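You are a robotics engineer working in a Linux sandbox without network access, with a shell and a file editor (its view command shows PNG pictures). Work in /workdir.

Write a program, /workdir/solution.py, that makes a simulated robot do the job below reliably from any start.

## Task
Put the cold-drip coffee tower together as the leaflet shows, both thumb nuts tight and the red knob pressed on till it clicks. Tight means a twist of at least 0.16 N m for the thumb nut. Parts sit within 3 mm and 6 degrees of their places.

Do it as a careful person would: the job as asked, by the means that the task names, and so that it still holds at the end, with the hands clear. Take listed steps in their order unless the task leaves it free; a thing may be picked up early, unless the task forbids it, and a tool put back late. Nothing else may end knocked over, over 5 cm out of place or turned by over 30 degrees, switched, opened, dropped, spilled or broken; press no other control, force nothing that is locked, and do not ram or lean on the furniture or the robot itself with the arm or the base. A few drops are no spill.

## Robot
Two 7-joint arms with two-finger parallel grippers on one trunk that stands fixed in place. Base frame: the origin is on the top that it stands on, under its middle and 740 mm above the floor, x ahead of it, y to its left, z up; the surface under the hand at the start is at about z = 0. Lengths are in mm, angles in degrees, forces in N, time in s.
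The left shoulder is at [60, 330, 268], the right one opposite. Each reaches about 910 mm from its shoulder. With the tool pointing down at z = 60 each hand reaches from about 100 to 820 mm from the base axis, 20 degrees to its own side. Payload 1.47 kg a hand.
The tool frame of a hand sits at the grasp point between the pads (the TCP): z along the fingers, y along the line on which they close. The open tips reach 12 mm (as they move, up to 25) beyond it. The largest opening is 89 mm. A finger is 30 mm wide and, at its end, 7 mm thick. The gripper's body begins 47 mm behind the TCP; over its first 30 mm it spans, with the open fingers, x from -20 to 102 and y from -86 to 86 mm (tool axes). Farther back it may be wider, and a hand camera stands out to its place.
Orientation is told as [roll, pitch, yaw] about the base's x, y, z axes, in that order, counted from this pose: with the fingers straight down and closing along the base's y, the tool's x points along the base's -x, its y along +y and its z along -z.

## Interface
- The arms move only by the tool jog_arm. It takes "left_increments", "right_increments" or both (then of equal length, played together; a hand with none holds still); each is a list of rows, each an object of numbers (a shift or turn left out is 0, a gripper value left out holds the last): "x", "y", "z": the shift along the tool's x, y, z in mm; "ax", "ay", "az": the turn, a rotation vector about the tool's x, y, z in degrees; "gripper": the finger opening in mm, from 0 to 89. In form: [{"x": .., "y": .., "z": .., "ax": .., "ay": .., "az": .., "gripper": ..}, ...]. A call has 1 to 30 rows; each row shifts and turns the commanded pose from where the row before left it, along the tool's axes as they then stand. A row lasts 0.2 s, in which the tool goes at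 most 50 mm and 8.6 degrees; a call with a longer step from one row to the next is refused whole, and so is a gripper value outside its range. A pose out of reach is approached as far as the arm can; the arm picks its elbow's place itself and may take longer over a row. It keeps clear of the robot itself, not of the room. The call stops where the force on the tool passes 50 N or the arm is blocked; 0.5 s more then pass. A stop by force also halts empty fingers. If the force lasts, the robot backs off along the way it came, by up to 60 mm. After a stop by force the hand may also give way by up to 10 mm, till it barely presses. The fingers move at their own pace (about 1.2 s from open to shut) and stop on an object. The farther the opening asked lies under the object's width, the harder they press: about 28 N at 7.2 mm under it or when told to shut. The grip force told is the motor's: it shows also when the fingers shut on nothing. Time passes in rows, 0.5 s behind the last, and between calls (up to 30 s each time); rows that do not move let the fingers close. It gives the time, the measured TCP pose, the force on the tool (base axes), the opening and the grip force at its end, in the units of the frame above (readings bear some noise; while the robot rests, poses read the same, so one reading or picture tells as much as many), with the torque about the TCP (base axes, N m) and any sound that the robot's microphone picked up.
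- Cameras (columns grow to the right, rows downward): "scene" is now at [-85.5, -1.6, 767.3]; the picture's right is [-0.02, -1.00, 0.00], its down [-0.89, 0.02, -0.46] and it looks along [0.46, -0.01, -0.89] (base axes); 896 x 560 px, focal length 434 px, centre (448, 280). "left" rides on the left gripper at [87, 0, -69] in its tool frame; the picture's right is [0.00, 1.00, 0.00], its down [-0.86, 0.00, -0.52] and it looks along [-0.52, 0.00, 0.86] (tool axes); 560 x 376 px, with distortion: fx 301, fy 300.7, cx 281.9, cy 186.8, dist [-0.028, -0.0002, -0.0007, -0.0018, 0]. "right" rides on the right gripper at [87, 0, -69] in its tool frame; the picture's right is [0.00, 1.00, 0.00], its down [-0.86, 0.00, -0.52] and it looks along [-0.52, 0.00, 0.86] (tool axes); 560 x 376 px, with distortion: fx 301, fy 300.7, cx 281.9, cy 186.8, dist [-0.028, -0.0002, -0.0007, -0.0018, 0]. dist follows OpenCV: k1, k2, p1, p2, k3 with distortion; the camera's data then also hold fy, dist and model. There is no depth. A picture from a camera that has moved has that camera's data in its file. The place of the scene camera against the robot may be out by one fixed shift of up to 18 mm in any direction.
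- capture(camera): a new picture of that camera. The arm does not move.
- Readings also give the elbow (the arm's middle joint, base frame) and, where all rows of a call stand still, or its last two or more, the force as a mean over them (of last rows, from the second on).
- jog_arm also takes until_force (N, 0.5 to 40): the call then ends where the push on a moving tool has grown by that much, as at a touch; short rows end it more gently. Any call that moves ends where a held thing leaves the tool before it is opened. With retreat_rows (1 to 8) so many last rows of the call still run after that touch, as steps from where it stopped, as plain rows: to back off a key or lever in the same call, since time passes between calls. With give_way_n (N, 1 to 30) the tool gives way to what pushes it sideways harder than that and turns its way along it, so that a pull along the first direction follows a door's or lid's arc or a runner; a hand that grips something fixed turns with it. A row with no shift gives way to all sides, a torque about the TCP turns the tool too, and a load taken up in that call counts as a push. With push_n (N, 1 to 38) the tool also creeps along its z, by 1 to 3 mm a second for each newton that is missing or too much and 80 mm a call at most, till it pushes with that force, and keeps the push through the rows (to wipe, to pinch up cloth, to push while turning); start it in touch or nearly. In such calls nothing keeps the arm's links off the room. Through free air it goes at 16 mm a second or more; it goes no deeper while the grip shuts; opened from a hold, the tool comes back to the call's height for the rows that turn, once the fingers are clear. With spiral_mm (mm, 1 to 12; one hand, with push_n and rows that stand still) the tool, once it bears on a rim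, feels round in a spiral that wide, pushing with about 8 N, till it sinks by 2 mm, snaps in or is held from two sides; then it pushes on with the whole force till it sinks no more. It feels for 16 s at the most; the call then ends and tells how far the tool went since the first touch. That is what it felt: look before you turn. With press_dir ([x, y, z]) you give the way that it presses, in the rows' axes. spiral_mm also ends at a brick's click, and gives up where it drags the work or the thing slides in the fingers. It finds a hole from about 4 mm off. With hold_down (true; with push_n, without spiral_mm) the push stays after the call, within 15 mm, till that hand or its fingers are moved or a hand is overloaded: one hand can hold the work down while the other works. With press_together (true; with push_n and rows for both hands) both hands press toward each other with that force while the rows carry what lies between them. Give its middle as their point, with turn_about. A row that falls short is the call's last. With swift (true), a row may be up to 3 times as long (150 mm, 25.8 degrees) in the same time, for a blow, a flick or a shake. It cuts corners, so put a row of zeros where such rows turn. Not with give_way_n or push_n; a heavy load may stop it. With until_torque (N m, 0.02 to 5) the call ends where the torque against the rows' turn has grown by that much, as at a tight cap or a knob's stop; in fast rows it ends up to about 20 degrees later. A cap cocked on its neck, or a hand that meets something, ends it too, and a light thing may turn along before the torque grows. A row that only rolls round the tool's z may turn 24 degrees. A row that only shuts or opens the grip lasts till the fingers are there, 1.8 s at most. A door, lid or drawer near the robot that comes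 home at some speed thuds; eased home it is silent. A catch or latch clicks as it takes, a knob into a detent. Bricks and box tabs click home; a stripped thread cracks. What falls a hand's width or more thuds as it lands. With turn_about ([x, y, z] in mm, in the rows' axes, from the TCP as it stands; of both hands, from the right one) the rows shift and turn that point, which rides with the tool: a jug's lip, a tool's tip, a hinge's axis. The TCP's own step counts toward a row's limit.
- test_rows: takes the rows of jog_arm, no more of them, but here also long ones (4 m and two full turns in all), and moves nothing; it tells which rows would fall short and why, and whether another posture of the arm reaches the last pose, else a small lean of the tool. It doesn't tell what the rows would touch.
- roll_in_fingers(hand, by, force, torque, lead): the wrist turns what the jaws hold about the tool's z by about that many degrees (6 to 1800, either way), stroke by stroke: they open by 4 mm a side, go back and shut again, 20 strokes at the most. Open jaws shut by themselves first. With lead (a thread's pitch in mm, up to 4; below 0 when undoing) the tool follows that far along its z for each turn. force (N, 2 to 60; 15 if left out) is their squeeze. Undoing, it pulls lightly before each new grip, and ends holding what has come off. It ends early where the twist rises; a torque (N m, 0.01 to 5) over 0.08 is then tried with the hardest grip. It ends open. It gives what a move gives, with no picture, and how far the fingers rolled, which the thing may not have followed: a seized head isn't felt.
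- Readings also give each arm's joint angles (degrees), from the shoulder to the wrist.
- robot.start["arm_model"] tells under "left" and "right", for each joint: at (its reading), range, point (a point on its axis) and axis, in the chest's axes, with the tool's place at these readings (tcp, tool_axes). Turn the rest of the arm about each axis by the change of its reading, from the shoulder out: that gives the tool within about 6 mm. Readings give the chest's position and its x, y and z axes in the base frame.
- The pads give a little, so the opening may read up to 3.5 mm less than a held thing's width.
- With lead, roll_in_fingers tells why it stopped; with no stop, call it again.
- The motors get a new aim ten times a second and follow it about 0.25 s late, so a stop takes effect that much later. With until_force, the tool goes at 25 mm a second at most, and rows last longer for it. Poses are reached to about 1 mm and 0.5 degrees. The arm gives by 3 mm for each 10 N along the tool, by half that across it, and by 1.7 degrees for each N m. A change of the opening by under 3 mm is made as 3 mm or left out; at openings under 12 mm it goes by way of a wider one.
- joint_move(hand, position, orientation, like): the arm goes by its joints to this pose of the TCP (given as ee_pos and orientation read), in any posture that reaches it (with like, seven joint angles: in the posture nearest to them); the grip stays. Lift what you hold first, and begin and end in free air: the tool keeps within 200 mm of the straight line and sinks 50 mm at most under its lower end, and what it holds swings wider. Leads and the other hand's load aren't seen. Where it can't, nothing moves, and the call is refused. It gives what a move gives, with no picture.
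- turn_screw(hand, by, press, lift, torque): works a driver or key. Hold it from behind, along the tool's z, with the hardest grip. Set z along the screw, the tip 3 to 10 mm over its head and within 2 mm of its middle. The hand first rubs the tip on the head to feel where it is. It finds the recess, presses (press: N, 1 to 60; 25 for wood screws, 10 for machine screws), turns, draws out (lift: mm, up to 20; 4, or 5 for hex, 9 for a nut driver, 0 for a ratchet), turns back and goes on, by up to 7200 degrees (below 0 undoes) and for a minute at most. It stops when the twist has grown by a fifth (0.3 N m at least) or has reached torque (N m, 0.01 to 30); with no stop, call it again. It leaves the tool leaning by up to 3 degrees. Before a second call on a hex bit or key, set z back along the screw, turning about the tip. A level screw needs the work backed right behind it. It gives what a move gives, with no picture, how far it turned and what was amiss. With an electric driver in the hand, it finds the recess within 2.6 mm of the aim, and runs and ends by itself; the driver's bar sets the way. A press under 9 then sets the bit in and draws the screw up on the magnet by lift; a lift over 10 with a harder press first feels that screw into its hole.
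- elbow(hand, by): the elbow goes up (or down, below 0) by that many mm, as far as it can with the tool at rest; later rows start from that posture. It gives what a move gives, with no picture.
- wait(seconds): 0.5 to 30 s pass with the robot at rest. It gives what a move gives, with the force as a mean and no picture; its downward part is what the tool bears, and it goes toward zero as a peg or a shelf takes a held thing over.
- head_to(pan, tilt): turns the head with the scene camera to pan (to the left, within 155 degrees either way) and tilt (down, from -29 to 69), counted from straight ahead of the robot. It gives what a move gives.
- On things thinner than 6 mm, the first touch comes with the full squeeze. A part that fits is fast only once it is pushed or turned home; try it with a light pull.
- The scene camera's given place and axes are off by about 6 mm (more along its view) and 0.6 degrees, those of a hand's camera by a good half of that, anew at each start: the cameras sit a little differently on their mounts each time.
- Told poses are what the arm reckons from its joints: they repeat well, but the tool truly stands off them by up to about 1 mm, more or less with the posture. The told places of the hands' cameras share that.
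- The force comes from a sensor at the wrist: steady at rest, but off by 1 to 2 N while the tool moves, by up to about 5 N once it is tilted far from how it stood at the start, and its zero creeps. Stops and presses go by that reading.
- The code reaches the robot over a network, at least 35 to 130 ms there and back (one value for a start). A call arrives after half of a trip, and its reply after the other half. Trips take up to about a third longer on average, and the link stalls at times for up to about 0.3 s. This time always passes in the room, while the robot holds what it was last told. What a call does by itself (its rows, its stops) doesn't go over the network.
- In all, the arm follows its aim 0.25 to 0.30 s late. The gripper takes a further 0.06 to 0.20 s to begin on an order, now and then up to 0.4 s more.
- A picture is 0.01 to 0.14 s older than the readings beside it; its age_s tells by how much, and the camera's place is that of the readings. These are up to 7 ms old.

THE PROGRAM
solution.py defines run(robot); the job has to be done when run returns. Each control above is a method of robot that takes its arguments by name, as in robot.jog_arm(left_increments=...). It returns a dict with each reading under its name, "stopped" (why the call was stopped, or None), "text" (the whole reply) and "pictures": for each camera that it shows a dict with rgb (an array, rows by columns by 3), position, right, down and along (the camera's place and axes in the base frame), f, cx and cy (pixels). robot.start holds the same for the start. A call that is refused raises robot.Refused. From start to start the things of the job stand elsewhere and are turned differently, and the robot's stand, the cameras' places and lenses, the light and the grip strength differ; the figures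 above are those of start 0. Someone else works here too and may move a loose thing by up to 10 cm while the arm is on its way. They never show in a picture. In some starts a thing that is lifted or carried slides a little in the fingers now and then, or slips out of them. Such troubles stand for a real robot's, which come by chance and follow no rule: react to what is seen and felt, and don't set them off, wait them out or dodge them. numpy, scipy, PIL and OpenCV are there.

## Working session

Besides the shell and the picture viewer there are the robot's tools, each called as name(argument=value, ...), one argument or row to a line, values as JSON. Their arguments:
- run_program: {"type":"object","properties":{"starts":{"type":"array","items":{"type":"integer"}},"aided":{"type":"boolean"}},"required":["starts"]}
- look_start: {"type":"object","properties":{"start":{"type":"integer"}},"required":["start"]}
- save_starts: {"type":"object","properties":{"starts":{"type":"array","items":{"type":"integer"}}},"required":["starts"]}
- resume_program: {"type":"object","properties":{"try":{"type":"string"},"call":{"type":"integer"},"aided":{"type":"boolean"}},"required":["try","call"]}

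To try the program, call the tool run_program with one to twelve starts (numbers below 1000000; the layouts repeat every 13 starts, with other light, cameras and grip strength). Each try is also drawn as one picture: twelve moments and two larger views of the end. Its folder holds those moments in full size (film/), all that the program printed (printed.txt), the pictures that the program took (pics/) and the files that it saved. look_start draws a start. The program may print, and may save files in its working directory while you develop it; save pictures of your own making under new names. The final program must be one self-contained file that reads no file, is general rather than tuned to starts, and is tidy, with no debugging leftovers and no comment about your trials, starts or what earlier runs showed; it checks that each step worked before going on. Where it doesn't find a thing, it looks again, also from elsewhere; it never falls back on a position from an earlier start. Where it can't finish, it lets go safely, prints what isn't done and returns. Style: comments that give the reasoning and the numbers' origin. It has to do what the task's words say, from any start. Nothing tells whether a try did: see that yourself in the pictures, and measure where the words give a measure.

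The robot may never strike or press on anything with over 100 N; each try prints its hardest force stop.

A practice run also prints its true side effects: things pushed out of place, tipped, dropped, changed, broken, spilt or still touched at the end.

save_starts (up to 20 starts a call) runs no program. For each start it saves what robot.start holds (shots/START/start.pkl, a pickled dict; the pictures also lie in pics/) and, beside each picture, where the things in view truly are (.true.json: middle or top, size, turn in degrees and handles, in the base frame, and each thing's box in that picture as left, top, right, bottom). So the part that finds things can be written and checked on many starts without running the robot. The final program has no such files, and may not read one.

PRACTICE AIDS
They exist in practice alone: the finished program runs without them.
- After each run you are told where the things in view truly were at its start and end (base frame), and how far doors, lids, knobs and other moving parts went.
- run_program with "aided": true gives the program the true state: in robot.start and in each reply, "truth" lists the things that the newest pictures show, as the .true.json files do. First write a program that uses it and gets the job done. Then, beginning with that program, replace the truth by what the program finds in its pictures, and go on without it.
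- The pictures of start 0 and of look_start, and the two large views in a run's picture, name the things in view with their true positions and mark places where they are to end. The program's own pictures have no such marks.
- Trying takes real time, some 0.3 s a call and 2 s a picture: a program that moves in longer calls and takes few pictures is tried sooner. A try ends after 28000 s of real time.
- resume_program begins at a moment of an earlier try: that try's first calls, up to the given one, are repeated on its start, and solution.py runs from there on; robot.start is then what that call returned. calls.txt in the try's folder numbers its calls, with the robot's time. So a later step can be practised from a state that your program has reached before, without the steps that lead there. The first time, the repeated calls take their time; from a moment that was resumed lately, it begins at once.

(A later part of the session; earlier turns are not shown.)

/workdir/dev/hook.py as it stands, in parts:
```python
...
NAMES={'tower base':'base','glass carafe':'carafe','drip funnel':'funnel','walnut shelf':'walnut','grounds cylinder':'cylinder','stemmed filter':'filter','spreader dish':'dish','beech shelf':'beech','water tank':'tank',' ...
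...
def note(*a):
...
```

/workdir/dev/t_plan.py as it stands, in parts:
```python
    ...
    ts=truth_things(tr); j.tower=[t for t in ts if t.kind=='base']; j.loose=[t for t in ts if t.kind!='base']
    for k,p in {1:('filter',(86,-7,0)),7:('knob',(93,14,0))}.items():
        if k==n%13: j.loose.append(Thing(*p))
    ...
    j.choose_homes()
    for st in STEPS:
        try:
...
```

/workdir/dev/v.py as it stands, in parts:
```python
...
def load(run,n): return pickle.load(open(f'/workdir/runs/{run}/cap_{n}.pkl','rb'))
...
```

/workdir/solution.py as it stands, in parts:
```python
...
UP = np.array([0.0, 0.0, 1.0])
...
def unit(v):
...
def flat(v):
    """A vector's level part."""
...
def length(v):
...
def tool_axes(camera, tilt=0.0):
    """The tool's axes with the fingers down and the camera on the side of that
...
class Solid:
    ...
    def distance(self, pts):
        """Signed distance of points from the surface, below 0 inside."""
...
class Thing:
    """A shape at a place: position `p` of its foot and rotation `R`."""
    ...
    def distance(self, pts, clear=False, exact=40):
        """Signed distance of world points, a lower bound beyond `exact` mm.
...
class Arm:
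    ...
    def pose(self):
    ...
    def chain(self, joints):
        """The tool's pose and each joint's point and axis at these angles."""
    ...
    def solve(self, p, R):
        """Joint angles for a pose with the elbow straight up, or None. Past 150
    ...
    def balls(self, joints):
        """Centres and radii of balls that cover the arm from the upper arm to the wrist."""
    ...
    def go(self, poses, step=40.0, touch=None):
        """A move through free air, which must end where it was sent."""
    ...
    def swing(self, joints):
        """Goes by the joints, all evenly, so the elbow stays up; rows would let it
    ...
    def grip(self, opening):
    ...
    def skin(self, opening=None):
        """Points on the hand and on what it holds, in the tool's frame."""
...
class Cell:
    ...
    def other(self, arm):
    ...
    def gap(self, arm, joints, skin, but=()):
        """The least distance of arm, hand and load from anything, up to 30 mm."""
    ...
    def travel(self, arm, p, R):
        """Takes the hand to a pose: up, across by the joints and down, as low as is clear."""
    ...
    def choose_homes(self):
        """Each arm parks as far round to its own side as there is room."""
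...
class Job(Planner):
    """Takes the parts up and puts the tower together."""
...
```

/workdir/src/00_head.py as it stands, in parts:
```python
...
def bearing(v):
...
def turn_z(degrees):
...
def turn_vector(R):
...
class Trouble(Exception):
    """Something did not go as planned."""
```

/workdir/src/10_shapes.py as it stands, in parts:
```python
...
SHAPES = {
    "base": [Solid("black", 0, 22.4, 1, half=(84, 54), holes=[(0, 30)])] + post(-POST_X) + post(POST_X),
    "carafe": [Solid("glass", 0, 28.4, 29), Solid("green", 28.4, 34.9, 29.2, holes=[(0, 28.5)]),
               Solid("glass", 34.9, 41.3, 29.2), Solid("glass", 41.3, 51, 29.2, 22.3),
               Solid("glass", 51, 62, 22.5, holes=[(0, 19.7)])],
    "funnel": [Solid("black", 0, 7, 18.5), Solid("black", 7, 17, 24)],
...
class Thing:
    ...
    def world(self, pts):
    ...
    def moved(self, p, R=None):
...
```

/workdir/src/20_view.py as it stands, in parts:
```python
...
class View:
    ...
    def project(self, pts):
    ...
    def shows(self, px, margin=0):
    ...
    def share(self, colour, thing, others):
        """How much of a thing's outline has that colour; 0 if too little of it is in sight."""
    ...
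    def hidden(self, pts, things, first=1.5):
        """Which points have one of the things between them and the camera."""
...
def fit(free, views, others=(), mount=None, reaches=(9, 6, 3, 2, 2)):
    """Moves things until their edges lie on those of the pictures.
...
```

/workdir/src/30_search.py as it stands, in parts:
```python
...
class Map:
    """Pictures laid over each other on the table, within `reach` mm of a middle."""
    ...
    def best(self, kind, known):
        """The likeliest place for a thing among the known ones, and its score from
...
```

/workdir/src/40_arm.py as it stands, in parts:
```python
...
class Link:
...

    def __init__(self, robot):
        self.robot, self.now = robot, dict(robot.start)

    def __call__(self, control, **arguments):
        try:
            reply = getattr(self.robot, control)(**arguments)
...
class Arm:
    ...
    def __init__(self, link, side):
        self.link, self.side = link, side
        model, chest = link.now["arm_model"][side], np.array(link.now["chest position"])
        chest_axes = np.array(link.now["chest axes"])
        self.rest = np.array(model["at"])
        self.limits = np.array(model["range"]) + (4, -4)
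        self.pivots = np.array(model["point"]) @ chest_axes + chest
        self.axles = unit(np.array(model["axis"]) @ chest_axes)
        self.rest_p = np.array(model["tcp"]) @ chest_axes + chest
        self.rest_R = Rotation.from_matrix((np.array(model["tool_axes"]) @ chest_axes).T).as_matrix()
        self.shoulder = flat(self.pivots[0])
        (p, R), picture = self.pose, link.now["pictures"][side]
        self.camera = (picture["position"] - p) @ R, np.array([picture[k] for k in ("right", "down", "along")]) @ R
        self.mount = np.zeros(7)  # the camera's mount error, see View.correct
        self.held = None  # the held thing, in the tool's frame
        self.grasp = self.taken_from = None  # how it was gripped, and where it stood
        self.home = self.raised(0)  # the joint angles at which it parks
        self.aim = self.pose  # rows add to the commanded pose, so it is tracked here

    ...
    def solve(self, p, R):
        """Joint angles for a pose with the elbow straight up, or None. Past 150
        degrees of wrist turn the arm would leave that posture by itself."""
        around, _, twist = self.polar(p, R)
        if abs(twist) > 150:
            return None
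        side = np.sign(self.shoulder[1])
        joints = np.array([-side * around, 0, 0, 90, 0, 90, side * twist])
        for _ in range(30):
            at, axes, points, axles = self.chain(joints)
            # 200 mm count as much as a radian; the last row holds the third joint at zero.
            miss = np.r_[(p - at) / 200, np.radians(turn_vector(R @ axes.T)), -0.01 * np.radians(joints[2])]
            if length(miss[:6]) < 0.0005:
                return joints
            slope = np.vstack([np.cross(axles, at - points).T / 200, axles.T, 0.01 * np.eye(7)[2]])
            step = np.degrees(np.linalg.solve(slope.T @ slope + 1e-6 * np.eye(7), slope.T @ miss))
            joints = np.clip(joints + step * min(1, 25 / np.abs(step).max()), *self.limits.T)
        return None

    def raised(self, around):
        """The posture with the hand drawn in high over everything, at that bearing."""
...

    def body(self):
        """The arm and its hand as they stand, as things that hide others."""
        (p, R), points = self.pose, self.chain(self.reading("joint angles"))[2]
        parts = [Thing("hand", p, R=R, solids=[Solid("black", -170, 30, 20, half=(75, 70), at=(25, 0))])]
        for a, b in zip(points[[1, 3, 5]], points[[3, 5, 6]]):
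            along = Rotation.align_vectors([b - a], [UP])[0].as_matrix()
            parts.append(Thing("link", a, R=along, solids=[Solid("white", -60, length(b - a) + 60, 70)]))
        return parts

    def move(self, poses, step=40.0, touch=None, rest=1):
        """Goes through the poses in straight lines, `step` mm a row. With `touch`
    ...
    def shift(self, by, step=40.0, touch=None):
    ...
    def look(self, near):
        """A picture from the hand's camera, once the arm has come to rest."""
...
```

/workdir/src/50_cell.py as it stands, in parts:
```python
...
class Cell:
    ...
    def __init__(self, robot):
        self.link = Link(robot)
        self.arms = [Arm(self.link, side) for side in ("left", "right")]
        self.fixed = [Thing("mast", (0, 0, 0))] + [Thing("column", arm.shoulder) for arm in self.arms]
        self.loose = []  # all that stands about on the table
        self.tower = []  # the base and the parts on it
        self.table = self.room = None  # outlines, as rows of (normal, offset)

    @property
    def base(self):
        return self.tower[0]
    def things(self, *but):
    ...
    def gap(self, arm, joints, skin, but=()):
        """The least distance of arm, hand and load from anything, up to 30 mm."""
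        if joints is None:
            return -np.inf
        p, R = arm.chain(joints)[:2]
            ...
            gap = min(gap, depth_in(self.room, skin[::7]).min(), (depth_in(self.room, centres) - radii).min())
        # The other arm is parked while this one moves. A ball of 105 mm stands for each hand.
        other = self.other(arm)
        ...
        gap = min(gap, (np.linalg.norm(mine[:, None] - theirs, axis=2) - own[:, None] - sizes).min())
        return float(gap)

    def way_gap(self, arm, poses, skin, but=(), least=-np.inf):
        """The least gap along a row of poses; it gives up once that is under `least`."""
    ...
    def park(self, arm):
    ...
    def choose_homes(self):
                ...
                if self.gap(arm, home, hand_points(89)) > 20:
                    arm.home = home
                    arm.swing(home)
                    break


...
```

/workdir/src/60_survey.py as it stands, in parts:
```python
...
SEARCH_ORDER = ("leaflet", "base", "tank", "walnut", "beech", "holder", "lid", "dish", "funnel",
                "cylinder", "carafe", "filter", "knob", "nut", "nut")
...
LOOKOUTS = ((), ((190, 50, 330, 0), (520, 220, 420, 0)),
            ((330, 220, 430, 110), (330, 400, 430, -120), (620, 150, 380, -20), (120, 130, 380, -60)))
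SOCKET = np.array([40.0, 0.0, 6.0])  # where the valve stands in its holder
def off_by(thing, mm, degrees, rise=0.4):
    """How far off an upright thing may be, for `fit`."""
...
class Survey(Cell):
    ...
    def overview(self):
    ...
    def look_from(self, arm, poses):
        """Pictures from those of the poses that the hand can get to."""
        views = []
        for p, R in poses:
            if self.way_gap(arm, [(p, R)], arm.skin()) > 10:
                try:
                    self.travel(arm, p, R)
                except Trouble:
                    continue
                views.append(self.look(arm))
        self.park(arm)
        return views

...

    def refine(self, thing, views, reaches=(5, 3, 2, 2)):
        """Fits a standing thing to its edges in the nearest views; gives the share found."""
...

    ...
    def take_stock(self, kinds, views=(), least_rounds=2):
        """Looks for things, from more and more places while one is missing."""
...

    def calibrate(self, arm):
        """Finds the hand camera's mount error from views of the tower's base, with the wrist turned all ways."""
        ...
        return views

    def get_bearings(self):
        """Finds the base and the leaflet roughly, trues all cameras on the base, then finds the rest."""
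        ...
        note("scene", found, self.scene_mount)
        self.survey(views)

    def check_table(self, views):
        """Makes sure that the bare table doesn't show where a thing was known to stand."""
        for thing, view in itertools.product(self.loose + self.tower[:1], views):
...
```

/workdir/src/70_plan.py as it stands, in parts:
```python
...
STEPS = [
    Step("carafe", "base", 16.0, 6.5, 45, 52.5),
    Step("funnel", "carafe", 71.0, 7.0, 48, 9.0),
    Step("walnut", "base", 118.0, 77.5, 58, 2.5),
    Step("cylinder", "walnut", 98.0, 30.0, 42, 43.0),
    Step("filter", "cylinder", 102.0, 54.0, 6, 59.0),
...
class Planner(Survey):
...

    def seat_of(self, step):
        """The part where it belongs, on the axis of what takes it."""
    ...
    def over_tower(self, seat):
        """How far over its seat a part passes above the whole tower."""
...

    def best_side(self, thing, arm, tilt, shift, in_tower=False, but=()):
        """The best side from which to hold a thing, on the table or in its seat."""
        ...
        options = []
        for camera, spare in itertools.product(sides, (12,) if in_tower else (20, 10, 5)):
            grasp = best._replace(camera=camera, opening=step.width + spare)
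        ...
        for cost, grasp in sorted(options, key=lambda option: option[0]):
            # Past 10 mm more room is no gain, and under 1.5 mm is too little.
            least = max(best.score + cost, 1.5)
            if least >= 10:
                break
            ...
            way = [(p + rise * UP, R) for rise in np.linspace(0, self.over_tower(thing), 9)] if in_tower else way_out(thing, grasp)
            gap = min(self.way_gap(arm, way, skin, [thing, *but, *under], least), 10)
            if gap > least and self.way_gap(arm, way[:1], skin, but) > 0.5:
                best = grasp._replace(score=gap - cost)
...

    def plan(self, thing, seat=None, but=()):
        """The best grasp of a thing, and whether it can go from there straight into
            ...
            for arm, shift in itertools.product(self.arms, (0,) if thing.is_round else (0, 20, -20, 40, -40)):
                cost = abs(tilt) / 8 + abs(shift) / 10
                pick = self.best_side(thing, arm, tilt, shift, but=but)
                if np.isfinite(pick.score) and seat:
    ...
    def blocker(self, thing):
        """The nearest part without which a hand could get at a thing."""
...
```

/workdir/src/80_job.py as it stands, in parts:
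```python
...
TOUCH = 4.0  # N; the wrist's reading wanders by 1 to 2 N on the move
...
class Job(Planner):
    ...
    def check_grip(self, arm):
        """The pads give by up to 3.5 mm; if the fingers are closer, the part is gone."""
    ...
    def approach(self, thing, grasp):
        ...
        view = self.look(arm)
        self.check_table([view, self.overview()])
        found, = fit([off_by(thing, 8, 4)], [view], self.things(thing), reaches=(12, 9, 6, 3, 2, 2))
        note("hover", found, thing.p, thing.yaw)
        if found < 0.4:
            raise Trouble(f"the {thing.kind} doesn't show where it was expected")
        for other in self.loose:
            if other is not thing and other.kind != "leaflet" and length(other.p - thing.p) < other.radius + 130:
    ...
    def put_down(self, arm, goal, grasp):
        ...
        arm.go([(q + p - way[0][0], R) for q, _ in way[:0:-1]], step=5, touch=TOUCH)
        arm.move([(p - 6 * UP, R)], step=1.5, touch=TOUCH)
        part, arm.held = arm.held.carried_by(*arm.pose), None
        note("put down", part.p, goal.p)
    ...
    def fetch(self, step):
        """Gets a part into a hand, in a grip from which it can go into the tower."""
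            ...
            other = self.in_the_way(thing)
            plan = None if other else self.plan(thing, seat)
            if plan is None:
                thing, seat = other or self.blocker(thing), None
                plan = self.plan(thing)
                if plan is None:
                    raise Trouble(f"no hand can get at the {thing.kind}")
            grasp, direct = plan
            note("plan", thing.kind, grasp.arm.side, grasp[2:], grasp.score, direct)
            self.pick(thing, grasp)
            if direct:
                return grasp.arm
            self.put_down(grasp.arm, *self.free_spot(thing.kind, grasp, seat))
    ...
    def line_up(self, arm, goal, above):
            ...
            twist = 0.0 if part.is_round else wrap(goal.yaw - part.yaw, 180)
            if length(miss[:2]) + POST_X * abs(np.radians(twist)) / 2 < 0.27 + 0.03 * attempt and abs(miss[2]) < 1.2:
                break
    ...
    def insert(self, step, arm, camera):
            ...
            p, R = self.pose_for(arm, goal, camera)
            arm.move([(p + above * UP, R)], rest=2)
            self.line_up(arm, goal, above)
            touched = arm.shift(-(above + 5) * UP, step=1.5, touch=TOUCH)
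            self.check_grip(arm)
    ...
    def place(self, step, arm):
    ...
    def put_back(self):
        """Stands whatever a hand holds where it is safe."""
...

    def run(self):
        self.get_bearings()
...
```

View /workdir/tmp/a.png

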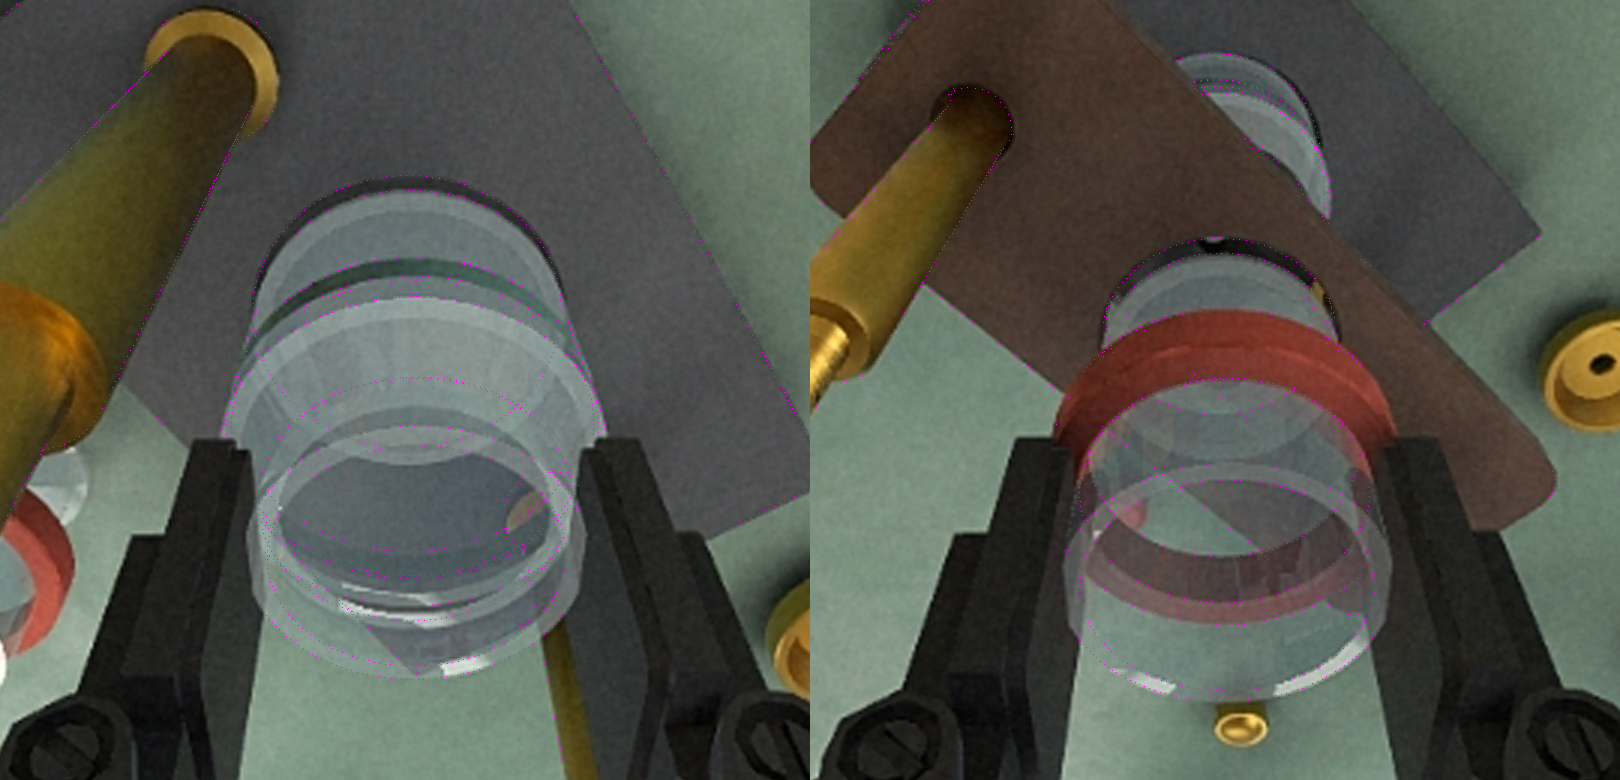

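```bash
cd /workdir && python3 - <<'E'
import json
for t in json.load(open('/workdir/shots/0/pics/000_scene.true.json'))['things']: print(t['name'],t['size'],end='; ')
E
grep -E 'found (holder|beech)|refined (holder|beech)' runs/012_start136/log.txt | cut -c1-100
cat > dev/x_self.py <<'E'

def run(robot):
    j=Job(robot); LOG.extend([open('log.txt','w'),open('wire.txt','w')])
    tr=robot.start['truth']
    ts=[Thing(NAMES[t['name']],[t['centre'][0],t['centre'][1],t['foot_top_z'][0]],t['yaw']) for t in tr if t['name'] in NAMES]
    j.tower=[t for t in ts if t.kind=='base']; j.loose=[t for t in ts if t.kind!='base']
    for arm in j.arms: arm.go([(flat(arm.pose[0]) + 400 * UP, arm.pose[1])])
    for arm in j.arms: arm.swing(arm.home)
    j.choose_homes()
    L,Rr=j.arms
    def dists(arm,q):
        p,R=arm.chain(q)[:2]; skin=p+arm.skin()@R.T; c,r=arm.balls(q); o=j.other(arm); oc,orr=o.balls(o.home); k=j.arms.index(arm)
        return 'hand-mast %.0f arm-mast %.0f hand-own %.0f hand-othcol %.0f arm-othcol %.0f hand-otharm %.0f arm-otharm %.0f'%(j.fixed[0].distance(skin,exact=300).min(),(j.fixed[0].distance(c,exact=300)-r).min(),j.fixed[1+k].distance(skin,exact=300).min(),j.fixed[2-k].distance(skin,exact=300).min(),(j.fixed[2-k].distance(c,exact=300)-r).min(),
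           (np.linalg.norm(skin[::9,None]-oc,axis=2)-orr).min(),(np.linalg.norm(c[:,None]-oc,axis=2)-orr-r[:,None]).min())
    cases=[(Rr,(200,140,220),(40,140,220),90,0),(Rr,(200,0,220),(40,0,220),0,0),(Rr,(200,0,220),(40,0,220),60,0),(Rr,(200,0,220),(40,0,220),170,0),(Rr,(200,0,130),(40,0,130),0,-15),(Rr,(200,0,100),(40,0,100),0,-30),
      (Rr,(330,250,280),(130,300,280),120,0),(Rr,(300,200,170),(120,260,170),30,0),(L,(280,170,140),(40,230,140),-60,-30),(L,(300,330,140),(140,330,140),0,0),(Rr,(130,-130,140),(40,-60,140),90,0)]
    for arm,a,b,cam,tilt in cases:
        a,b=np.array(a,float),np.array(b,float); R=tool_axes(cam,tilt)
        try:
            arm.grip(30); j.travel(arm,a,R)
        except Trouble as e: note('case',arm.side,a,cam,tilt,'NO START',e); continue
        why='end'; last=a; pts=np.linspace(a,b,int(length(b-a)/10)+1)
        for k,p in enumerate(pts[1:],1):
            q=arm.solve(p,R)
            if q is None or j.gap(arm,q,arm.skin())<3: why='own model %s'%('ik' if q is None else dists(arm,q)); break
            try: arm.swing(q); last=p
            except Trouble as e: why=str(e)[:60]; break
        note('case',arm.side,a,cam,tilt,'last',last,dists(arm,arm.solve(last,R)),why)
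        d=unit(b-a)*10@R
        r=robot.test_rows(**{arm.side+'_increments':[dict(x=d[0],y=d[1],z=d[2])]*10}); note('   test',r['text'][:420])
        arm.go([(a,R)])
E
cat src/*.py dev/hook.py dev/x_self.py > solution.py; python3 dev/maps.py 9 3
```

```text
tower base [170.0, 110.0, 217.0]; glass carafe [58.0, 58.0, 62.0]; drip funnel [48.0, 48.0, 17.0]; walnut shelf [150.0, 58.0, 10.0]; grounds cylinder [52.0, 52.0, 58.0]; stemmed filter [34.0, 34.0, 72.0]; spreader dish [46.0, 46.0, 15.0]; beech shelf [150.0, 58.0, 10.0]; water tank [56.0, 56.0, 78.0]; drip valve [24.0, 24.0, 108.0]; tank lid [56.0, 56.0, 15.0]; thumb nut [24.0, 24.0, 18.0]; thumb nut [24.0, 24.0, 18.0]; valve knob [20.0, 20.0, 16.0]; draining holder [124.0, 60.0, 32.0]; leaflet [420.0, 193.0, 265.0]; 119 #23 found beech 0.87 [ 302.5 -237.5    0. ] 92.00
119 #23 found holder 0.50 [ 380. -230.    0.] 90.00
119 #23 refined beech 0.46 [ 303.21 -238.63    0.24] 91.95
119 #23 refined holder 0.59 [ 380.01 -227.89    0.18] -88.95
571 #72 found beech 0.69 [ 302.5 -237.5    0. ] 92.00
571 #72 found holder 0.32 [ 365.  -272.5    0. ] 12.00
571 #72 refined beech 0.64 [ 304.26 -236.79    0.02] 91.32
571 #72 refined holder 0.21 [ 361.47 -267.77   -0.01] 11.68
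640 #81 found beech 0.69 [ 302.5 -237.5    0. ] 92.00
640 #81 found holder 0.32 [ 365.  -272.5    0. ] 12.00
640 #81 refined beech 0.63 [ 304.69 -236.59   -0.01] 91.34
640 #81 refined holder 0.24 [ 361.9  -268.78   -0.  ] 12.29
711 #90 found beech 0.71 [ 302.5 -237.5    0. ] 92.00
711 #90 found holder 0.32 [ 367.5 -272.5    0. ] 12.00
711 #90 refined beech 0.59 [ 304.62 -238.14    0.07] 91.49
711 #90 refined holder 0.20 [ 365.53 -268.72   -0.01] 12.65
```

run_program(
  starts=[3],
  aided=true,
)

```text
start 3: the program crashed; ended at 13 s after 5 calls; force stops 1, the hardest at 59 N; side effects: none; picture: runs/013_start3/film.png
truly, at the start (base frame, mm): tower base middle [500.0, 71.0, 109.0], turned 55.0 degrees; glass carafe middle [317.0, 186.0, 31.0], turned -153.0 degrees; drip funnel middle [625.0, -135.0, 9.0], turned 82.0 degrees; walnut shelf middle [265.0, -24.0, 5.0], turned -3.0 degrees; grounds cylinder middle [151.0, 60.0, 29.0], turned -113.0 degrees; stemmed filter middle [278.0, -247.0, 36.0], turned 18.0 degrees; spreader dish middle [257.0, 96.0, 8.0], turned 149.0 degrees; beech shelf middle [492.0, -144.0, 5.0], turned -161.0 degrees; water tank middle [777.0, 20.0, 39.0], turned 75.0 degrees; drip valve middle [714.0, 137.0, 60.0], turned -5.0 degrees; tank lid middle [715.0, -79.0, 8.0], turned 116.0 degrees; thumb nut middle [631.0, 6.0, 9.0], turned -94.0 degrees; thumb nut middle [294.0, -113.0, 9.0], turned -120.0 degrees; valve knob middle [618.0, -78.0, 8.0], turned 83.0 degrees; leaflet middle [431.0, 357.0, 133.0], turned -3.0 degrees; draining holder middle [675.0, 140.0, 16.0], turned -5.0 degrees
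truly, at the end (base frame, mm): tower base middle [500.0, 71.0, 109.0], turned 55.0 degrees; glass carafe middle [317.0, 186.0, 31.0], turned -153.0 degrees; drip funnel middle [625.0, -135.0, 9.0], turned 82.0 degrees; walnut shelf middle [265.0, -24.0, 5.0], turned -3.0 degrees; grounds cylinder middle [151.0, 60.0, 29.0], turned -113.0 degrees; stemmed filter middle [278.0, -247.0, 36.0], turned 18.0 degrees; spreader dish middle [257.0, 96.0, 8.0], turned 149.0 degrees; beech shelf middle [492.0, -144.0, 5.0], turned -161.0 degrees; water tank middle [777.0, 20.0, 39.0], turned 75.0 degrees; drip valve middle [714.0, 137.0, 60.0], turned -5.0 degrees; tank lid middle [715.0, -79.0, 8.0], turned 116.0 degrees; thumb nut middle [631.0, 6.0, 9.0], turned -94.0 degrees; thumb nut middle [294.0, -113.0, 9.0], turned -120.0 degrees; valve knob middle [618.0, -78.0, 8.0], turned 83.0 degrees
Traceback (most recent call last):
  File "solution.py", line 1552, in run
    j.choose_homes()
    ~~~~~~~~~~~~~~^^
  File "solution.py", line 919, in choose_homes
    arm.swing(home)
    ~~~~~~~~~^^^^^^
  File "solution.py", line 769, in swing
    raise Trouble(f"the {self.side} hand was stopped: {reply['stopped']}")
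<run_path>.Trouble: the left hand was stopped: stopped (left hand): the force on the tool passed its limit at 59 N (the readings are from after the stop); the commanded pose is now the measured one
```

```bash
cd /workdir && cat runs/013_start3/log.txt | cut -c1-460
```

```text
(no output)
```

```bash
cd /workdir && sed -i "s/^    j.choose_homes()/    j.link('head_to',pan=0,tilt=62); j.outline_table(j.overview()); j.choose_homes()/" dev/x_self.py && cat src/*.py dev/hook.py dev/x_self.py > solution.py
```

```text
(no output)
```

run_program(
  starts=[9],
  aided=true,
)

```text
start 9: the program ran to its end; ended at 174 s after 159 calls; force stops 0; side effects: none; picture: runs/014_start9/film.png
truly, at the start (base frame, mm): tower base middle [290.0, 0.0, 109.0], turned -76.0 degrees; glass carafe middle [443.0, 50.0, 31.0], turned 20.0 degrees; drip funnel middle [115.0, -44.0, 9.0], turned 168.0 degrees; walnut shelf middle [315.0, 269.0, 5.0], turned 77.0 degrees; grounds cylinder middle [440.0, 208.0, 29.0], turned -143.0 degrees; spreader dish middle [124.0, 68.0, 8.0], turned -1.0 degrees; beech shelf middle [271.0, -192.0, 5.0], turned -105.0 degrees; water tank middle [121.0, -200.0, 39.0], turned 113.0 degrees; drip valve middle [433.0, -235.0, 60.0], turned -81.0 degrees; tank lid middle [105.0, -147.0, 8.0], turned -138.0 degrees; thumb nut middle [351.0, -323.0, 9.0], turned -159.0 degrees; thumb nut middle [117.0, 122.0, 9.0], turned 9.0 degrees; valve knob middle [397.0, -49.0, 8.0], turned 158.0 degrees; draining holder middle [427.0, -195.0, 16.0], turned -81.0 degrees; leaflet middle [639.0, 82.0, 133.0], turned -95.0 degrees
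truly, at the end (base frame, mm): tower base middle [290.0, 0.0, 109.0], turned -76.0 degrees; glass carafe middle [443.0, 50.0, 31.0], turned 20.0 degrees; drip funnel middle [115.0, -44.0, 9.0], turned 168.0 degrees; walnut shelf middle [315.0, 269.0, 5.0], turned 77.0 degrees; grounds cylinder middle [440.0, 208.0, 29.0], turned -143.0 degrees; stemmed filter middle [220.0, 242.0, 36.0], turned -150.0 degrees; spreader dish middle [124.0, 68.0, 8.0], turned -1.0 degrees; beech shelf middle [271.0, -192.0, 5.0], turned -105.0 degrees; water tank middle [121.0, -200.0, 39.0], turned 113.0 degrees; drip valve middle [433.0, -235.0, 60.0], turned -81.0 degrees; tank lid middle [105.0, -147.0, 8.0], turned -138.0 degrees; thumb nut middle [351.0, -323.0, 9.0], turned -159.0 degrees; thumb nut middle [117.0, 122.0, 9.0], turned 9.0 degrees; valve knob middle [397.0, -49.0, 8.0], turned 158.0 degrees; draining holder middle [427.0, -195.0, 16.0], turned -81.0 degrees
```

```bash
cd /workdir && cat runs/014_start9/log.txt | cut -c1-460
```

```text
26 #0 case right [200. 140. 220.] 90 0 last [190. 140. 220.] hand-mast 153 arm-mast 88 hand-own 358 hand-othcol 69 arm-othcol 120 hand-otharm 81 arm-otharm 116 joint_move was refused: it found no way there; nothing moved
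26 #0    test right hand would fall short: row 2, 3, 4, 5, 6, 7, 8, 9, 10 (row 2: the arm would meet the other arm; short by 10.0 mm and 0.0 degrees; no clear posture reaches the last pose from here)
40 #0 case right [200.   0. 220.] 0 0 last [ 90.   0. 220.] hand-mast 11 arm-mast 29 hand-own 193 hand-othcol 194 arm-othcol 219 hand-otharm 178 arm-otharm 192 own model hand-mast 1 arm-mast 21 hand-own 193 hand-othcol 193 arm-othcol 219 hand-otharm 177 arm-otharm 189
40 #0    test right hand would fall short: row 8, 9, 10 (row 8: the arm would meet the robot's body; short by 10.0 mm and 0.0 degrees; no clear posture reaches the last pose from here)
55 #0 case right [200.   0. 220.] 60 0 last [ 90.   0. 220.] hand-mast 7 arm-mast 29 hand-own 202 hand-othcol 167 arm-othcol 219 hand-otharm 163 arm-otharm 192 own model hand-mast -3 arm-mast 21 hand-own 202 hand-othcol 164 arm-othcol 219 hand-otharm 159 arm-otharm 189
55 #0    test right hand would fall short: row 8, 9, 10 (row 8: the arm would meet the robot's body; short by 10.0 mm and 0.0 degrees; no clear posture reaches the last pose from here)
66 #0 case right [200.   0. 220.] 170 0 last [140.   0. 220.] hand-mast 4 arm-mast 70 hand-own 202 hand-othcol 205 arm-othcol 228 hand-otharm 190 arm-otharm 207 own model hand-mast -5 arm-mast 62 hand-own 200 hand-othcol 202 arm-othcol 225 hand-otharm 187 arm-otharm 203
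66 #0    test right hand would fall short: row 7, 8, 9, 10 (row 7: the arm would meet the robot's body; short by 4.0 mm and 0.0 degrees; no clear posture reaches the last pose from here; it does with the tool turned by [-15.0, 3.0, 0.0] degrees about the base axes)
85 #0 case right [200.   0. 130.] 0 -15 last [ 70.   0. 130.] hand-mast 4 arm-mast 36 hand-own 193 hand-othcol 193 arm-othcol 219 hand-otharm 203 arm-otharm 217 own model hand-mast 2 arm-mast 28 hand-own 193 hand-othcol 193 arm-othcol 217 hand-otharm 201 arm-otharm 215
85 #0    test right hand would fall short: row 5, 6, 7, 8, 9, 10 (row 5: the arm would meet the robot's body; short by 10.0 mm and 0.0 degrees; no clear posture reaches the last pose from here)
91 #0 case right [200.   0. 100.] 0 -30 last [200.   0. 100.] hand-mast 107 arm-mast 174 hand-own 242 hand-othcol 242 arm-othcol 279 hand-otharm 264 arm-otharm 287 own model hand-mast 97 arm-mast 169 hand-own 237 hand-othcol 237 arm-othcol 273 hand-otharm 260 arm-otharm 282
91 #0    test every row is in reach
108 #0 case right [330. 250. 280.] 120 0 last [230. 275. 280.] hand-mast 274 arm-mast 88 hand-own 495 hand-othcol 40 arm-othcol 103 hand-otharm 72 arm-otharm 89 joint_move was refused: it found no way there; nothing moved
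108 #0    test right hand would fall short: row 1, 2, 3, 4, 5, 6, 7, 8, 9, 10 (row 1: the arm would meet the other arm; short by 6.0 mm and 0.0 degrees; no clear posture reaches the last pose from here)
120 #0 case right [300. 200. 170.] 30 0 last [220.   226.67 170.  ] hand-mast 232 arm-mast 91 hand-own 446 hand-othcol 57 arm-othcol 75 hand-otharm 66 arm-otharm 87 joint_move was refused: it found no way there; nothing moved
120 #0    test right hand would fall short: row 1, 2, 3, 4, 5, 6, 7, 8, 9, 10 (row 1: the arm would meet the other arm; short by 6.0 mm and 0.0 degrees; no clear posture reaches the last pose from here)
138 #0 case left [280. 170. 140.] -60 -30 last [230.  182.5 140. ] hand-mast 171 arm-mast 198 hand-own 140 hand-othcol 359 arm-othcol 361 hand-otharm 369 arm-otharm 346 own model hand-mast 166 arm-mast 193 hand-own 132 hand-othcol 357 arm-othcol 360 hand-otharm 367 arm-otharm 344
138 #0    test every row is in reach
150 #0 case left [300. 330. 140.] 0 0 last [240. 330. 140.] hand-mast 300 arm-mast 252 hand-own 53 hand-othcol 547 arm-othcol 528 hand-otharm 542 arm-otharm 472 own model ik
150 #0    test left hand would fall short: row 6, 7, 8, 9, 10 (row 6: the arm would meet the robot's body; short by 10.0 mm and 0.0 degrees; no clear posture reaches the last pose from here)
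172 #0 case right [ 130. -130.  140.] 90 0 last [ 40. -60. 140.] hand-mast 6 arm-mast 8 hand-own 143 hand-othcol 206 arm-othcol 276 hand-otharm 212 arm-otharm 263 end
172 #0    test right hand would fall short: row 3, 4, 5, 6, 7, 8, 9, 10 (row 3: the arm would meet the robot's body; short by 10.0 mm and 0.0 degrees; no clear posture reaches the last pose from here)
```

```bash
cd /workdir && python3 - <<'E'
def sub(f,a,b,n=1):
    s=open(f).read(); assert s.count(a)>=1,(f,a); open(f,'w').write(s.replace(a,b))
def between(f,a,b,new):
    s=open(f).read(); i=s.index(a); k=s.index(b,i); open(f,'w').write(s[:i]+new+s[k:])
between('src/50_cell.py','        # The other arm is parked while','        return float(gap)','''        # The other arm is parked while this one moves; the robot refuses to come within 85 mm of it.
        theirs, sizes = self.other(arm).parked
        mine, own = np.vstack([centres, skin[::40]]), np.r_[radii, np.zeros(len(skin[::40]))]
        gap = min(gap, (np.linalg.norm(mine[:, None] - theirs, axis=2) - own[:, None] - sizes).min() - 85)
''')
sub('src/50_cell.py','''                    arm.home = home
''','''                    arm.set_home(home)
''')
sub('src/40_arm.py','''        self.home = self.raised(0)  # the joint angles at which it parks
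''','''        self.set_home(self.raised(0))
''')
sub('src/40_arm.py','''    def body(self):''','''    def set_home(self, joints):
        """Notes the posture in which it parks, and balls that cover it there, with hand and column."""
        centres, radii = self.balls(joints)
        ends = [self.chain(joints)[0] + 60 * UP, self.shoulder + 100 * UP, self.shoulder + 180 * UP]
        self.home, self.parked = joints, (np.vstack([centres, ends]), np.r_[radii, 105, 62, 62])

    def body(self):''')
between('src/60_survey.py','    def refine(self','    def calibrate(','''    def refine(self, thing, views, reaches=(7, 5, 3, 2, 2)):
        """Fits a standing thing to its edges in the nearest views. Gives the share
        of them that was found, or None if no view shows it."""
        top = thing.p + thing.height * UP
        views = [v for v in views if v.shows(v.project(top), 10) and not v.hidden(top[None], self.things(thing))[0]]
        views = sorted(views, key=lambda v: length(v.eye - top))[:4]
        return fit([off_by(thing, 5, 3)], views, self.things(thing), reaches=reaches)[0] if views else None

    def is_gone(self, thing, views):
        """Whether the bare table shows where a thing was known to stand; through the clear carafe it shows by half."""
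        return any(view.share("table", thing, self.things(thing)) > 0.8 for view in views)

    def missing(self, kinds):
        kinds = list(kinds)
        for thing in self.loose + self.tower:
            if thing.kind in kinds:
                kinds.remove(thing.kind)
        return kinds

    def search(self, kinds, views):
        """Looks for things of these kinds in the pictures, by colour and then by their edges."""
        chart, found = Map(views), []
        for kind in kinds:
            score, thing = chart.best(kind, self.things())
            note("found", kind, score, thing.p, thing.yaw)
            # Clear things score 0.2 to 0.6, the others over 0.4; the arms' white flanges pass for a filter at 0.4.
            if score > (0.5 if kind == "filter" else 0.2):
                self.loose.append(thing)
                found.append(thing)
                if kind == "holder":
                    self.find_valve(thing, views)
        for thing in found:
            shelves = [t for t in self.loose if t.kind in ("walnut", "beech") and thing.is_round]
            thing.p[2] = 10 * any(t.distance(thing.p + 5 * UP[None])[0] < 0 for t in shelves)
        # Until the cameras are trued on the base, the pictures don't agree on edges.
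        self.prune([t for t in found if self.tower], views)

    def prune(self, things, views):
        """Forgets those of the things whose edges the pictures don't bear out."""
        for thing in things:
            found = None if thing.kind == "leaflet" else self.refine(thing, views)
            note("refined", thing.kind, found, thing.p, thing.yaw)
            if found is not None and found < 0.3:
                self.loose.remove(thing)

    def find_valve(self, holder, views):
        """The holder looks alike from both ends, but for the valve in one of them."""
        self.loose = [t for t in self.loose if t.kind != "valve"]
        if self.missing(["valve"]):
            ends = [holder.moved(holder.p, holder.R @ turn_z(half)) for half in (0, 180)]
            stems = [Thing("stem", end.world(SOCKET), solids=SHAPES["valve"][2:]) for end in ends]
            brass = [sum(view.share("brass", stem, self.things(holder)) for view in views) for stem in stems]
            note("valve", brass)
            holder.R = ends[int(np.argmax(brass))].R
            self.loose.append(Thing("valve", holder.world(SOCKET)))

    def rounds(self):
        """Pictures from ever more places."""
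        for spots in LOOKOUTS:
            views = []
            for arm, mirror in zip(self.arms, (1, -1)):
                views += self.look_from(arm, [(np.array([x, mirror * y, z], float), tool_axes(mirror * side))
                                              for x, y, z, side in spots])
            yield views if spots else [self.overview()] + [self.look(arm) for arm in self.arms]

    def survey(self, views=()):
        """Brings the stock of things up to date, looking from more places while one is missing."""
        views = list(views)
        for number, more in enumerate(self.rounds()):
            views += more
            if number == 1:
                self.loose = [t for t in self.loose if t.kind == "leaflet" or not self.is_gone(t, views)]
                self.prune(self.loose[:], views)
            if number >= 1:
                self.search(self.missing(SEARCH_ORDER), views)
                if not self.missing(SEARCH_ORDER):
                    break

''')
sub('src/60_survey.py','''        self.tower = []
        self.take_stock(("leaflet", "base"), least_rounds=1)
        self.tower = [t for t in self.loose if t.kind == "base"]
        if not self.tower:
''','''        views = []
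        for more in self.rounds():
            views += more
            self.search(self.missing(("leaflet", "base")), views)
            if not self.missing(("leaflet", "base")):
                break
        self.tower = [t for t in self.loose if t.kind == "base"]
        if not self.tower:
''')
between('src/60_survey.py','        self.survey(views)\n','def check_table','''        for leaflet in self.loose[:]:
            self.loose[0] = Map([scene], leaflet.p[:2], 320).best("leaflet", self.things(leaflet))[1]
        self.survey(views)

    ''')
s=open('src/60_survey.py').read(); i=s.index('\n    def check_table'); open('src/60_survey.py','w').write(s[:i])
sub('src/80_job.py','''        self.check_table([view, self.overview()])
''','''        views = [view, self.overview()]
        for other in self.loose + self.tower[:1]:
            if other.kind != "leaflet" and self.is_gone(other, views):
                raise Trouble(f"the {other.kind} is no longer where it was")
''')
sub('src/80_job.py','''        if found < 0.4:
''','''        if found < 0.4:
            self.loose.remove(thing)
''')
sub('src/80_job.py','step=1.5, touch=TOUCH)\n            self.check_grip(arm)','step=1.0, touch=PUSH)\n            self.check_grip(arm)')
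sub('src/80_job.py','arm.shift(-(above + 5) * UP','arm.shift(-(above + 7) * UP')
sub('src/80_job.py','''TIGHT = ''','''PUSH = 12.0  # N; enough for a part's chamfer to shove the arm aside by a millimetre
TIGHT = ''')
sub('src/80_job.py','''            arm.move([(p + above * UP, R)], rest=2)
''','''            arm.move([(p + above * UP, R)], rest=2)
''')
sub('src/80_job.py','''            touched = arm.shift(-(above + 7) * UP, step=1.0, touch=PUSH)
''','''            touched = arm.shift(-12 * UP, step=1.0, touch=PUSH)
            if not touched:
                touched = arm.shift(-(above - 5) * UP, step=1.5, touch=PUSH)
''')
sub('src/80_job.py','0.27 + 0.03 * attempt','0.3 + 0.04 * attempt')
sub('src/80_job.py','''            plan = None if other else self.plan(thing, seat)
            if plan is None:
                thing, seat = other or self.blocker(thing), None
                plan = self.plan(thing)
                if plan is None:
                    raise Trouble(f"no hand can get at the {thing.kind}")
            grasp, direct = plan
''','''            plan = None if other else self.plan(thing, seat)
            if plan is None:
                other = other or self.blocker(thing)
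                if other:
                    thing, seat = other, None
                plan = self.plan(thing, seat) or self.plan(thing, seat, least=0.0)
            if plan is None:
                raise Trouble(f"no hand can get at the {thing.kind}")
            grasp, direct = plan
            self.tried[thing.kind, grasp.arm, grasp.tilt] += 1
''')
sub('src/70_plan.py','''        raise Trouble(f"no hand can get at the {thing.kind}")
''','''        return None
''')
sub('src/70_plan.py','in_tower=False, but=()):','in_tower=False, but=(), least=1.5):')
sub('src/70_plan.py','''            # Past 10 mm more room is no gain, and under 1.5 mm is too little.
            least = max(best.score + cost, 1.5)
            if least >= 10:''','''            # Past 10 mm more room is no gain.
            needed = max(best.score + cost, least)
            if needed >= 10:''')
sub('src/70_plan.py','''[thing, *but, *under], least), 10)
            if gap > least and self.way_gap(arm, way[:1], skin, but) > 0.5:''','''[thing, *but, *under], needed), 10)
            if gap > needed and self.way_gap(arm, way[:1], skin, but) > min(least, 0.5):''')
sub('src/70_plan.py','(20, 10, 5)','(20, 10, 4)')
sub('src/70_plan.py','def plan(self, thing, seat=None, but=()):','def plan(self, thing, seat=None, but=(), least=1.5):')
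sub('src/70_plan.py','''                cost = abs(tilt) / 8 + abs(shift) / 10
                pick = self.best_side(thing, arm, tilt, shift, but=but)''','''                # A grasp that was tried twice in vain gives way to others.
                cost = abs(tilt) / 8 + abs(shift) / 10 + 8 * (self.tried[thing.kind, arm, tilt] // 2)
                pick = self.best_side(thing, arm, tilt, shift, but=but, least=least)''')
sub('src/70_plan.py','''    def seat_of(self, step):''','''    def __init__(self, robot):
        super().__init__(robot)
        self.tried = collections.Counter()  # grasps begun, by part, arm and tilt

    def seat_of(self, step):''')
between('src/80_job.py','    def run(self):','def run(robot)','''    def fell_into_seat(self, step):
        """A part that slipped out over the tower may have fallen where it belongs."""
        seat = self.seat_of(step)
        arm = min(self.arms, key=lambda a: abs(length(seat.p - a.shoulder) - 450))
        over = flat(seat.p) + (seat.p[2] + self.over_tower(seat) + 60) * UP
        views = self.look_from(arm, [(over, tool_axes(bearing(seat.p - arm.shoulder) + twist)) for twist in (-60, 60)])
        part = seat.moved(seat.p)
        found, = fit([(part, (2, 2, 2, 2, 2, 0 if part.is_round else 1))], views, self.things(), reaches=(5, 3, 2, 2))
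        note("seat?", found, part.p - seat.p, turn_vector(part.R @ seat.R.T))
        if found > 0.5 and length(part.p - seat.p) < 2 and part.R[2, 2] > np.cos(np.radians(3)) and step.kind not in ("nut", "knob"):
            self.tower.append(part)
            return True
        return False

    def run(self):
        self.get_bearings()
        for step in STEPS:
            for attempt in range(5):
                try:
                    if attempt:
                        self.put_back()
                        if self.missing([step.kind]) and self.fell_into_seat(step):
                            break
                        self.survey()
                    self.place(step, self.fetch(step))
                    self.tried.clear()
                    break
                except Trouble as trouble:
                    note("TROUBLE", trouble)
                    print(f"{step.kind}: {trouble}")
                    if "nowhere" in str(trouble): return
            else:
                return
        for arm in self.arms:
            self.park(arm)


''')
E
export OMP_NUM_THREADS=1 OPENBLAS_NUM_THREADS=1; sed -i "s/{1:('filter',(86,-7,0)),/{1:('filter',(86,-7,0)),5:('carafe',(138,422,0)),9:('filter',(220,242,0)),/; s/^    for st in STEPS:/    for st in STEPS:\n        j.tried.clear()/" dev/t_plan.py; (python3 dev/t_plan.py 0 1 2 3 4 5 6 > tmp/o1 2>&1 & python3 dev/t_plan.py 7 8 9 10 11 12 > tmp/o2 2>&1; wait); cat tmp/o1 tmp/o2
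```

```text
0 22s cara:l 9/4, funn:r 10/5, waln:l 9/2, cyli:l 10/8, filt:r(15) 9/8, dish:l 10/8, beec:r 9/7, nut:l(-15) 9/8, nut:r 10/8, tank:r(-15) 9/8, valv:r 10/8, lid:l 10/8, knob:l 9/8
1 25s cara:l 10/4, funn:l 10/6, waln:l 8/2, cyli:l 10/8, filt:l(-15) 6/8, dish:r 10/8, beec:r 9/8, nut:r 10/8, nut:l(-30) 8/8, tank:r 10/8, valv:r 10/8, lid:l 10/8, knob:r(-30) 8/8
2 29s cara:l 10/5, funn:l 9/6, waln:l 9/2, cyli:l(-15) 9/8, filt:r 10/8, dish:r 9/8, tank:l(15) 9->400,120, beec:l[20] 9/8, nut:r 10/8, nut:r(-15) 9/8, tank:l 10/8, valv:r 9/8, lid:r(-30) 9/8, knob:r 10/8
3 25s cara:l 9/3, funn:r 9/4, waln:r 9/2, cyli:r 10/7, filt:r(-15) 9/7, dish:r 10/7, beec:r 10/7, nut:l 9/8, nut:l 10/7, tank:l(15) 8/8, valv:l 9/8, lid:r 9/7, knob:r 9/7
4 30s cara:l 9/3, funn:l 10/5, waln:l(-15) 8->280,390, waln:l[20] 9/3, cyli:l 10/7, filt:l 10/7, dish:r(-15) 6/7, tank:l 10->400,30, beec:l 9/7, nut:l(-30) 9/7, nut:r 10/8, tank:l 10/7, valv:r 9/8, lid:l 7/7, knob:r 9/8
5 36s cara:l(-30) 9/4, funn:l(-15) 8->190,90, funn:r 10/5, waln:r 8/1, cyli:l 10/7, filt:l 10/7, dish:l 9/7, beec:l 10/7, nut:l(-30) 9/7, nut:r 9/7, tank:l 9/7, valv:r 10/7, lid:l 10/7, knob:l(-15) 9/7
6 22s cara:r 10/4, funn:l 10/5, waln:l 9/2, cyli:l 10/8, filt:l 9/8, dish:r 9/8, beec:l -3/7, nut:r(-15) 8/8, nut:r 9/8, tank:r 10/8, valv:r 10/8, lid:r(-30) 9/8, knob:r 5/8
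7 24s cara:l 10/4, funn:l 9/5, waln:l(15)[40] 7/8, cyli:l(-15) 9/8, filt:l 10/8, dish:l 8/8, beec:r(-15)[20] 8/7, nut:r 10/8, nut:l 10/8, tank:r 10/8, valv:r 10/8, lid:r 9/8, knob:r(-15) 9/8
8 20s cara:l 10/4, funn:r 9/6, waln:l(-30) 8->280,330, waln:l[20] 9/3, cyli:l 10/8, filt:l 9/8, dish:r 9/8, beec:l 9/7, nut:r 10/8, nut:l(-15) 9/8, tank:r 10/8, valv:r 10/8, lid:l 10/8, knob:l 10/8
9 28s cara:l 10/4, funn:l 10/6, waln:l 8/2, cyli:l 10/8, filt:l(-15) 9/8, dish:r 10/8, beec:l 9/8, nut:r 8/8, nut:r 9/8, tank:r(-30) 9/8, valv:r 10/8, lid:r(-15) 9/8, knob:r(-15) 10/8
10 25s cara:l 9/4, funn:r 10/6, waln:l(15)[-20] 7->310,-360, waln:r 8/2, cyli:l 10/8, filt:l(-30) 8->460,180, filt:l 10/8, dish:l 10/8, tank:l 10->460,210, beec:l 9/7, nut:l 10/7, nut:r 10/8, tank:l 10/8, valv:r 10/8, lid:l 10/8, knob:r 10/8
11 21s carafe:THE CARAFE IS NOWHERE TO BE SEEN, funn:r 10/4, waln:l 10/2, cyli:l(-30) 8/7, filt:l 9/7, dish:l(-15) 4/7, beec:r 9/6, nut:r 10/7, nut:r 10/7, tank:r(-15) 9/7, valv:r 10/7, lid:l 10/7, knob:r 9/7
12 28s cara:l(-30) 9/4, funn:l 6/6, waln:l 9/2, cyli:l 9/8, filt:r 9/8, dish:l 9/8, beec:l 9/8, nut:r(-15) 9/8, nut:l 9/8, tank:r 10/8, valv:r 10/8, lid:l 10/8, knob:r(-30) 9/8
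```

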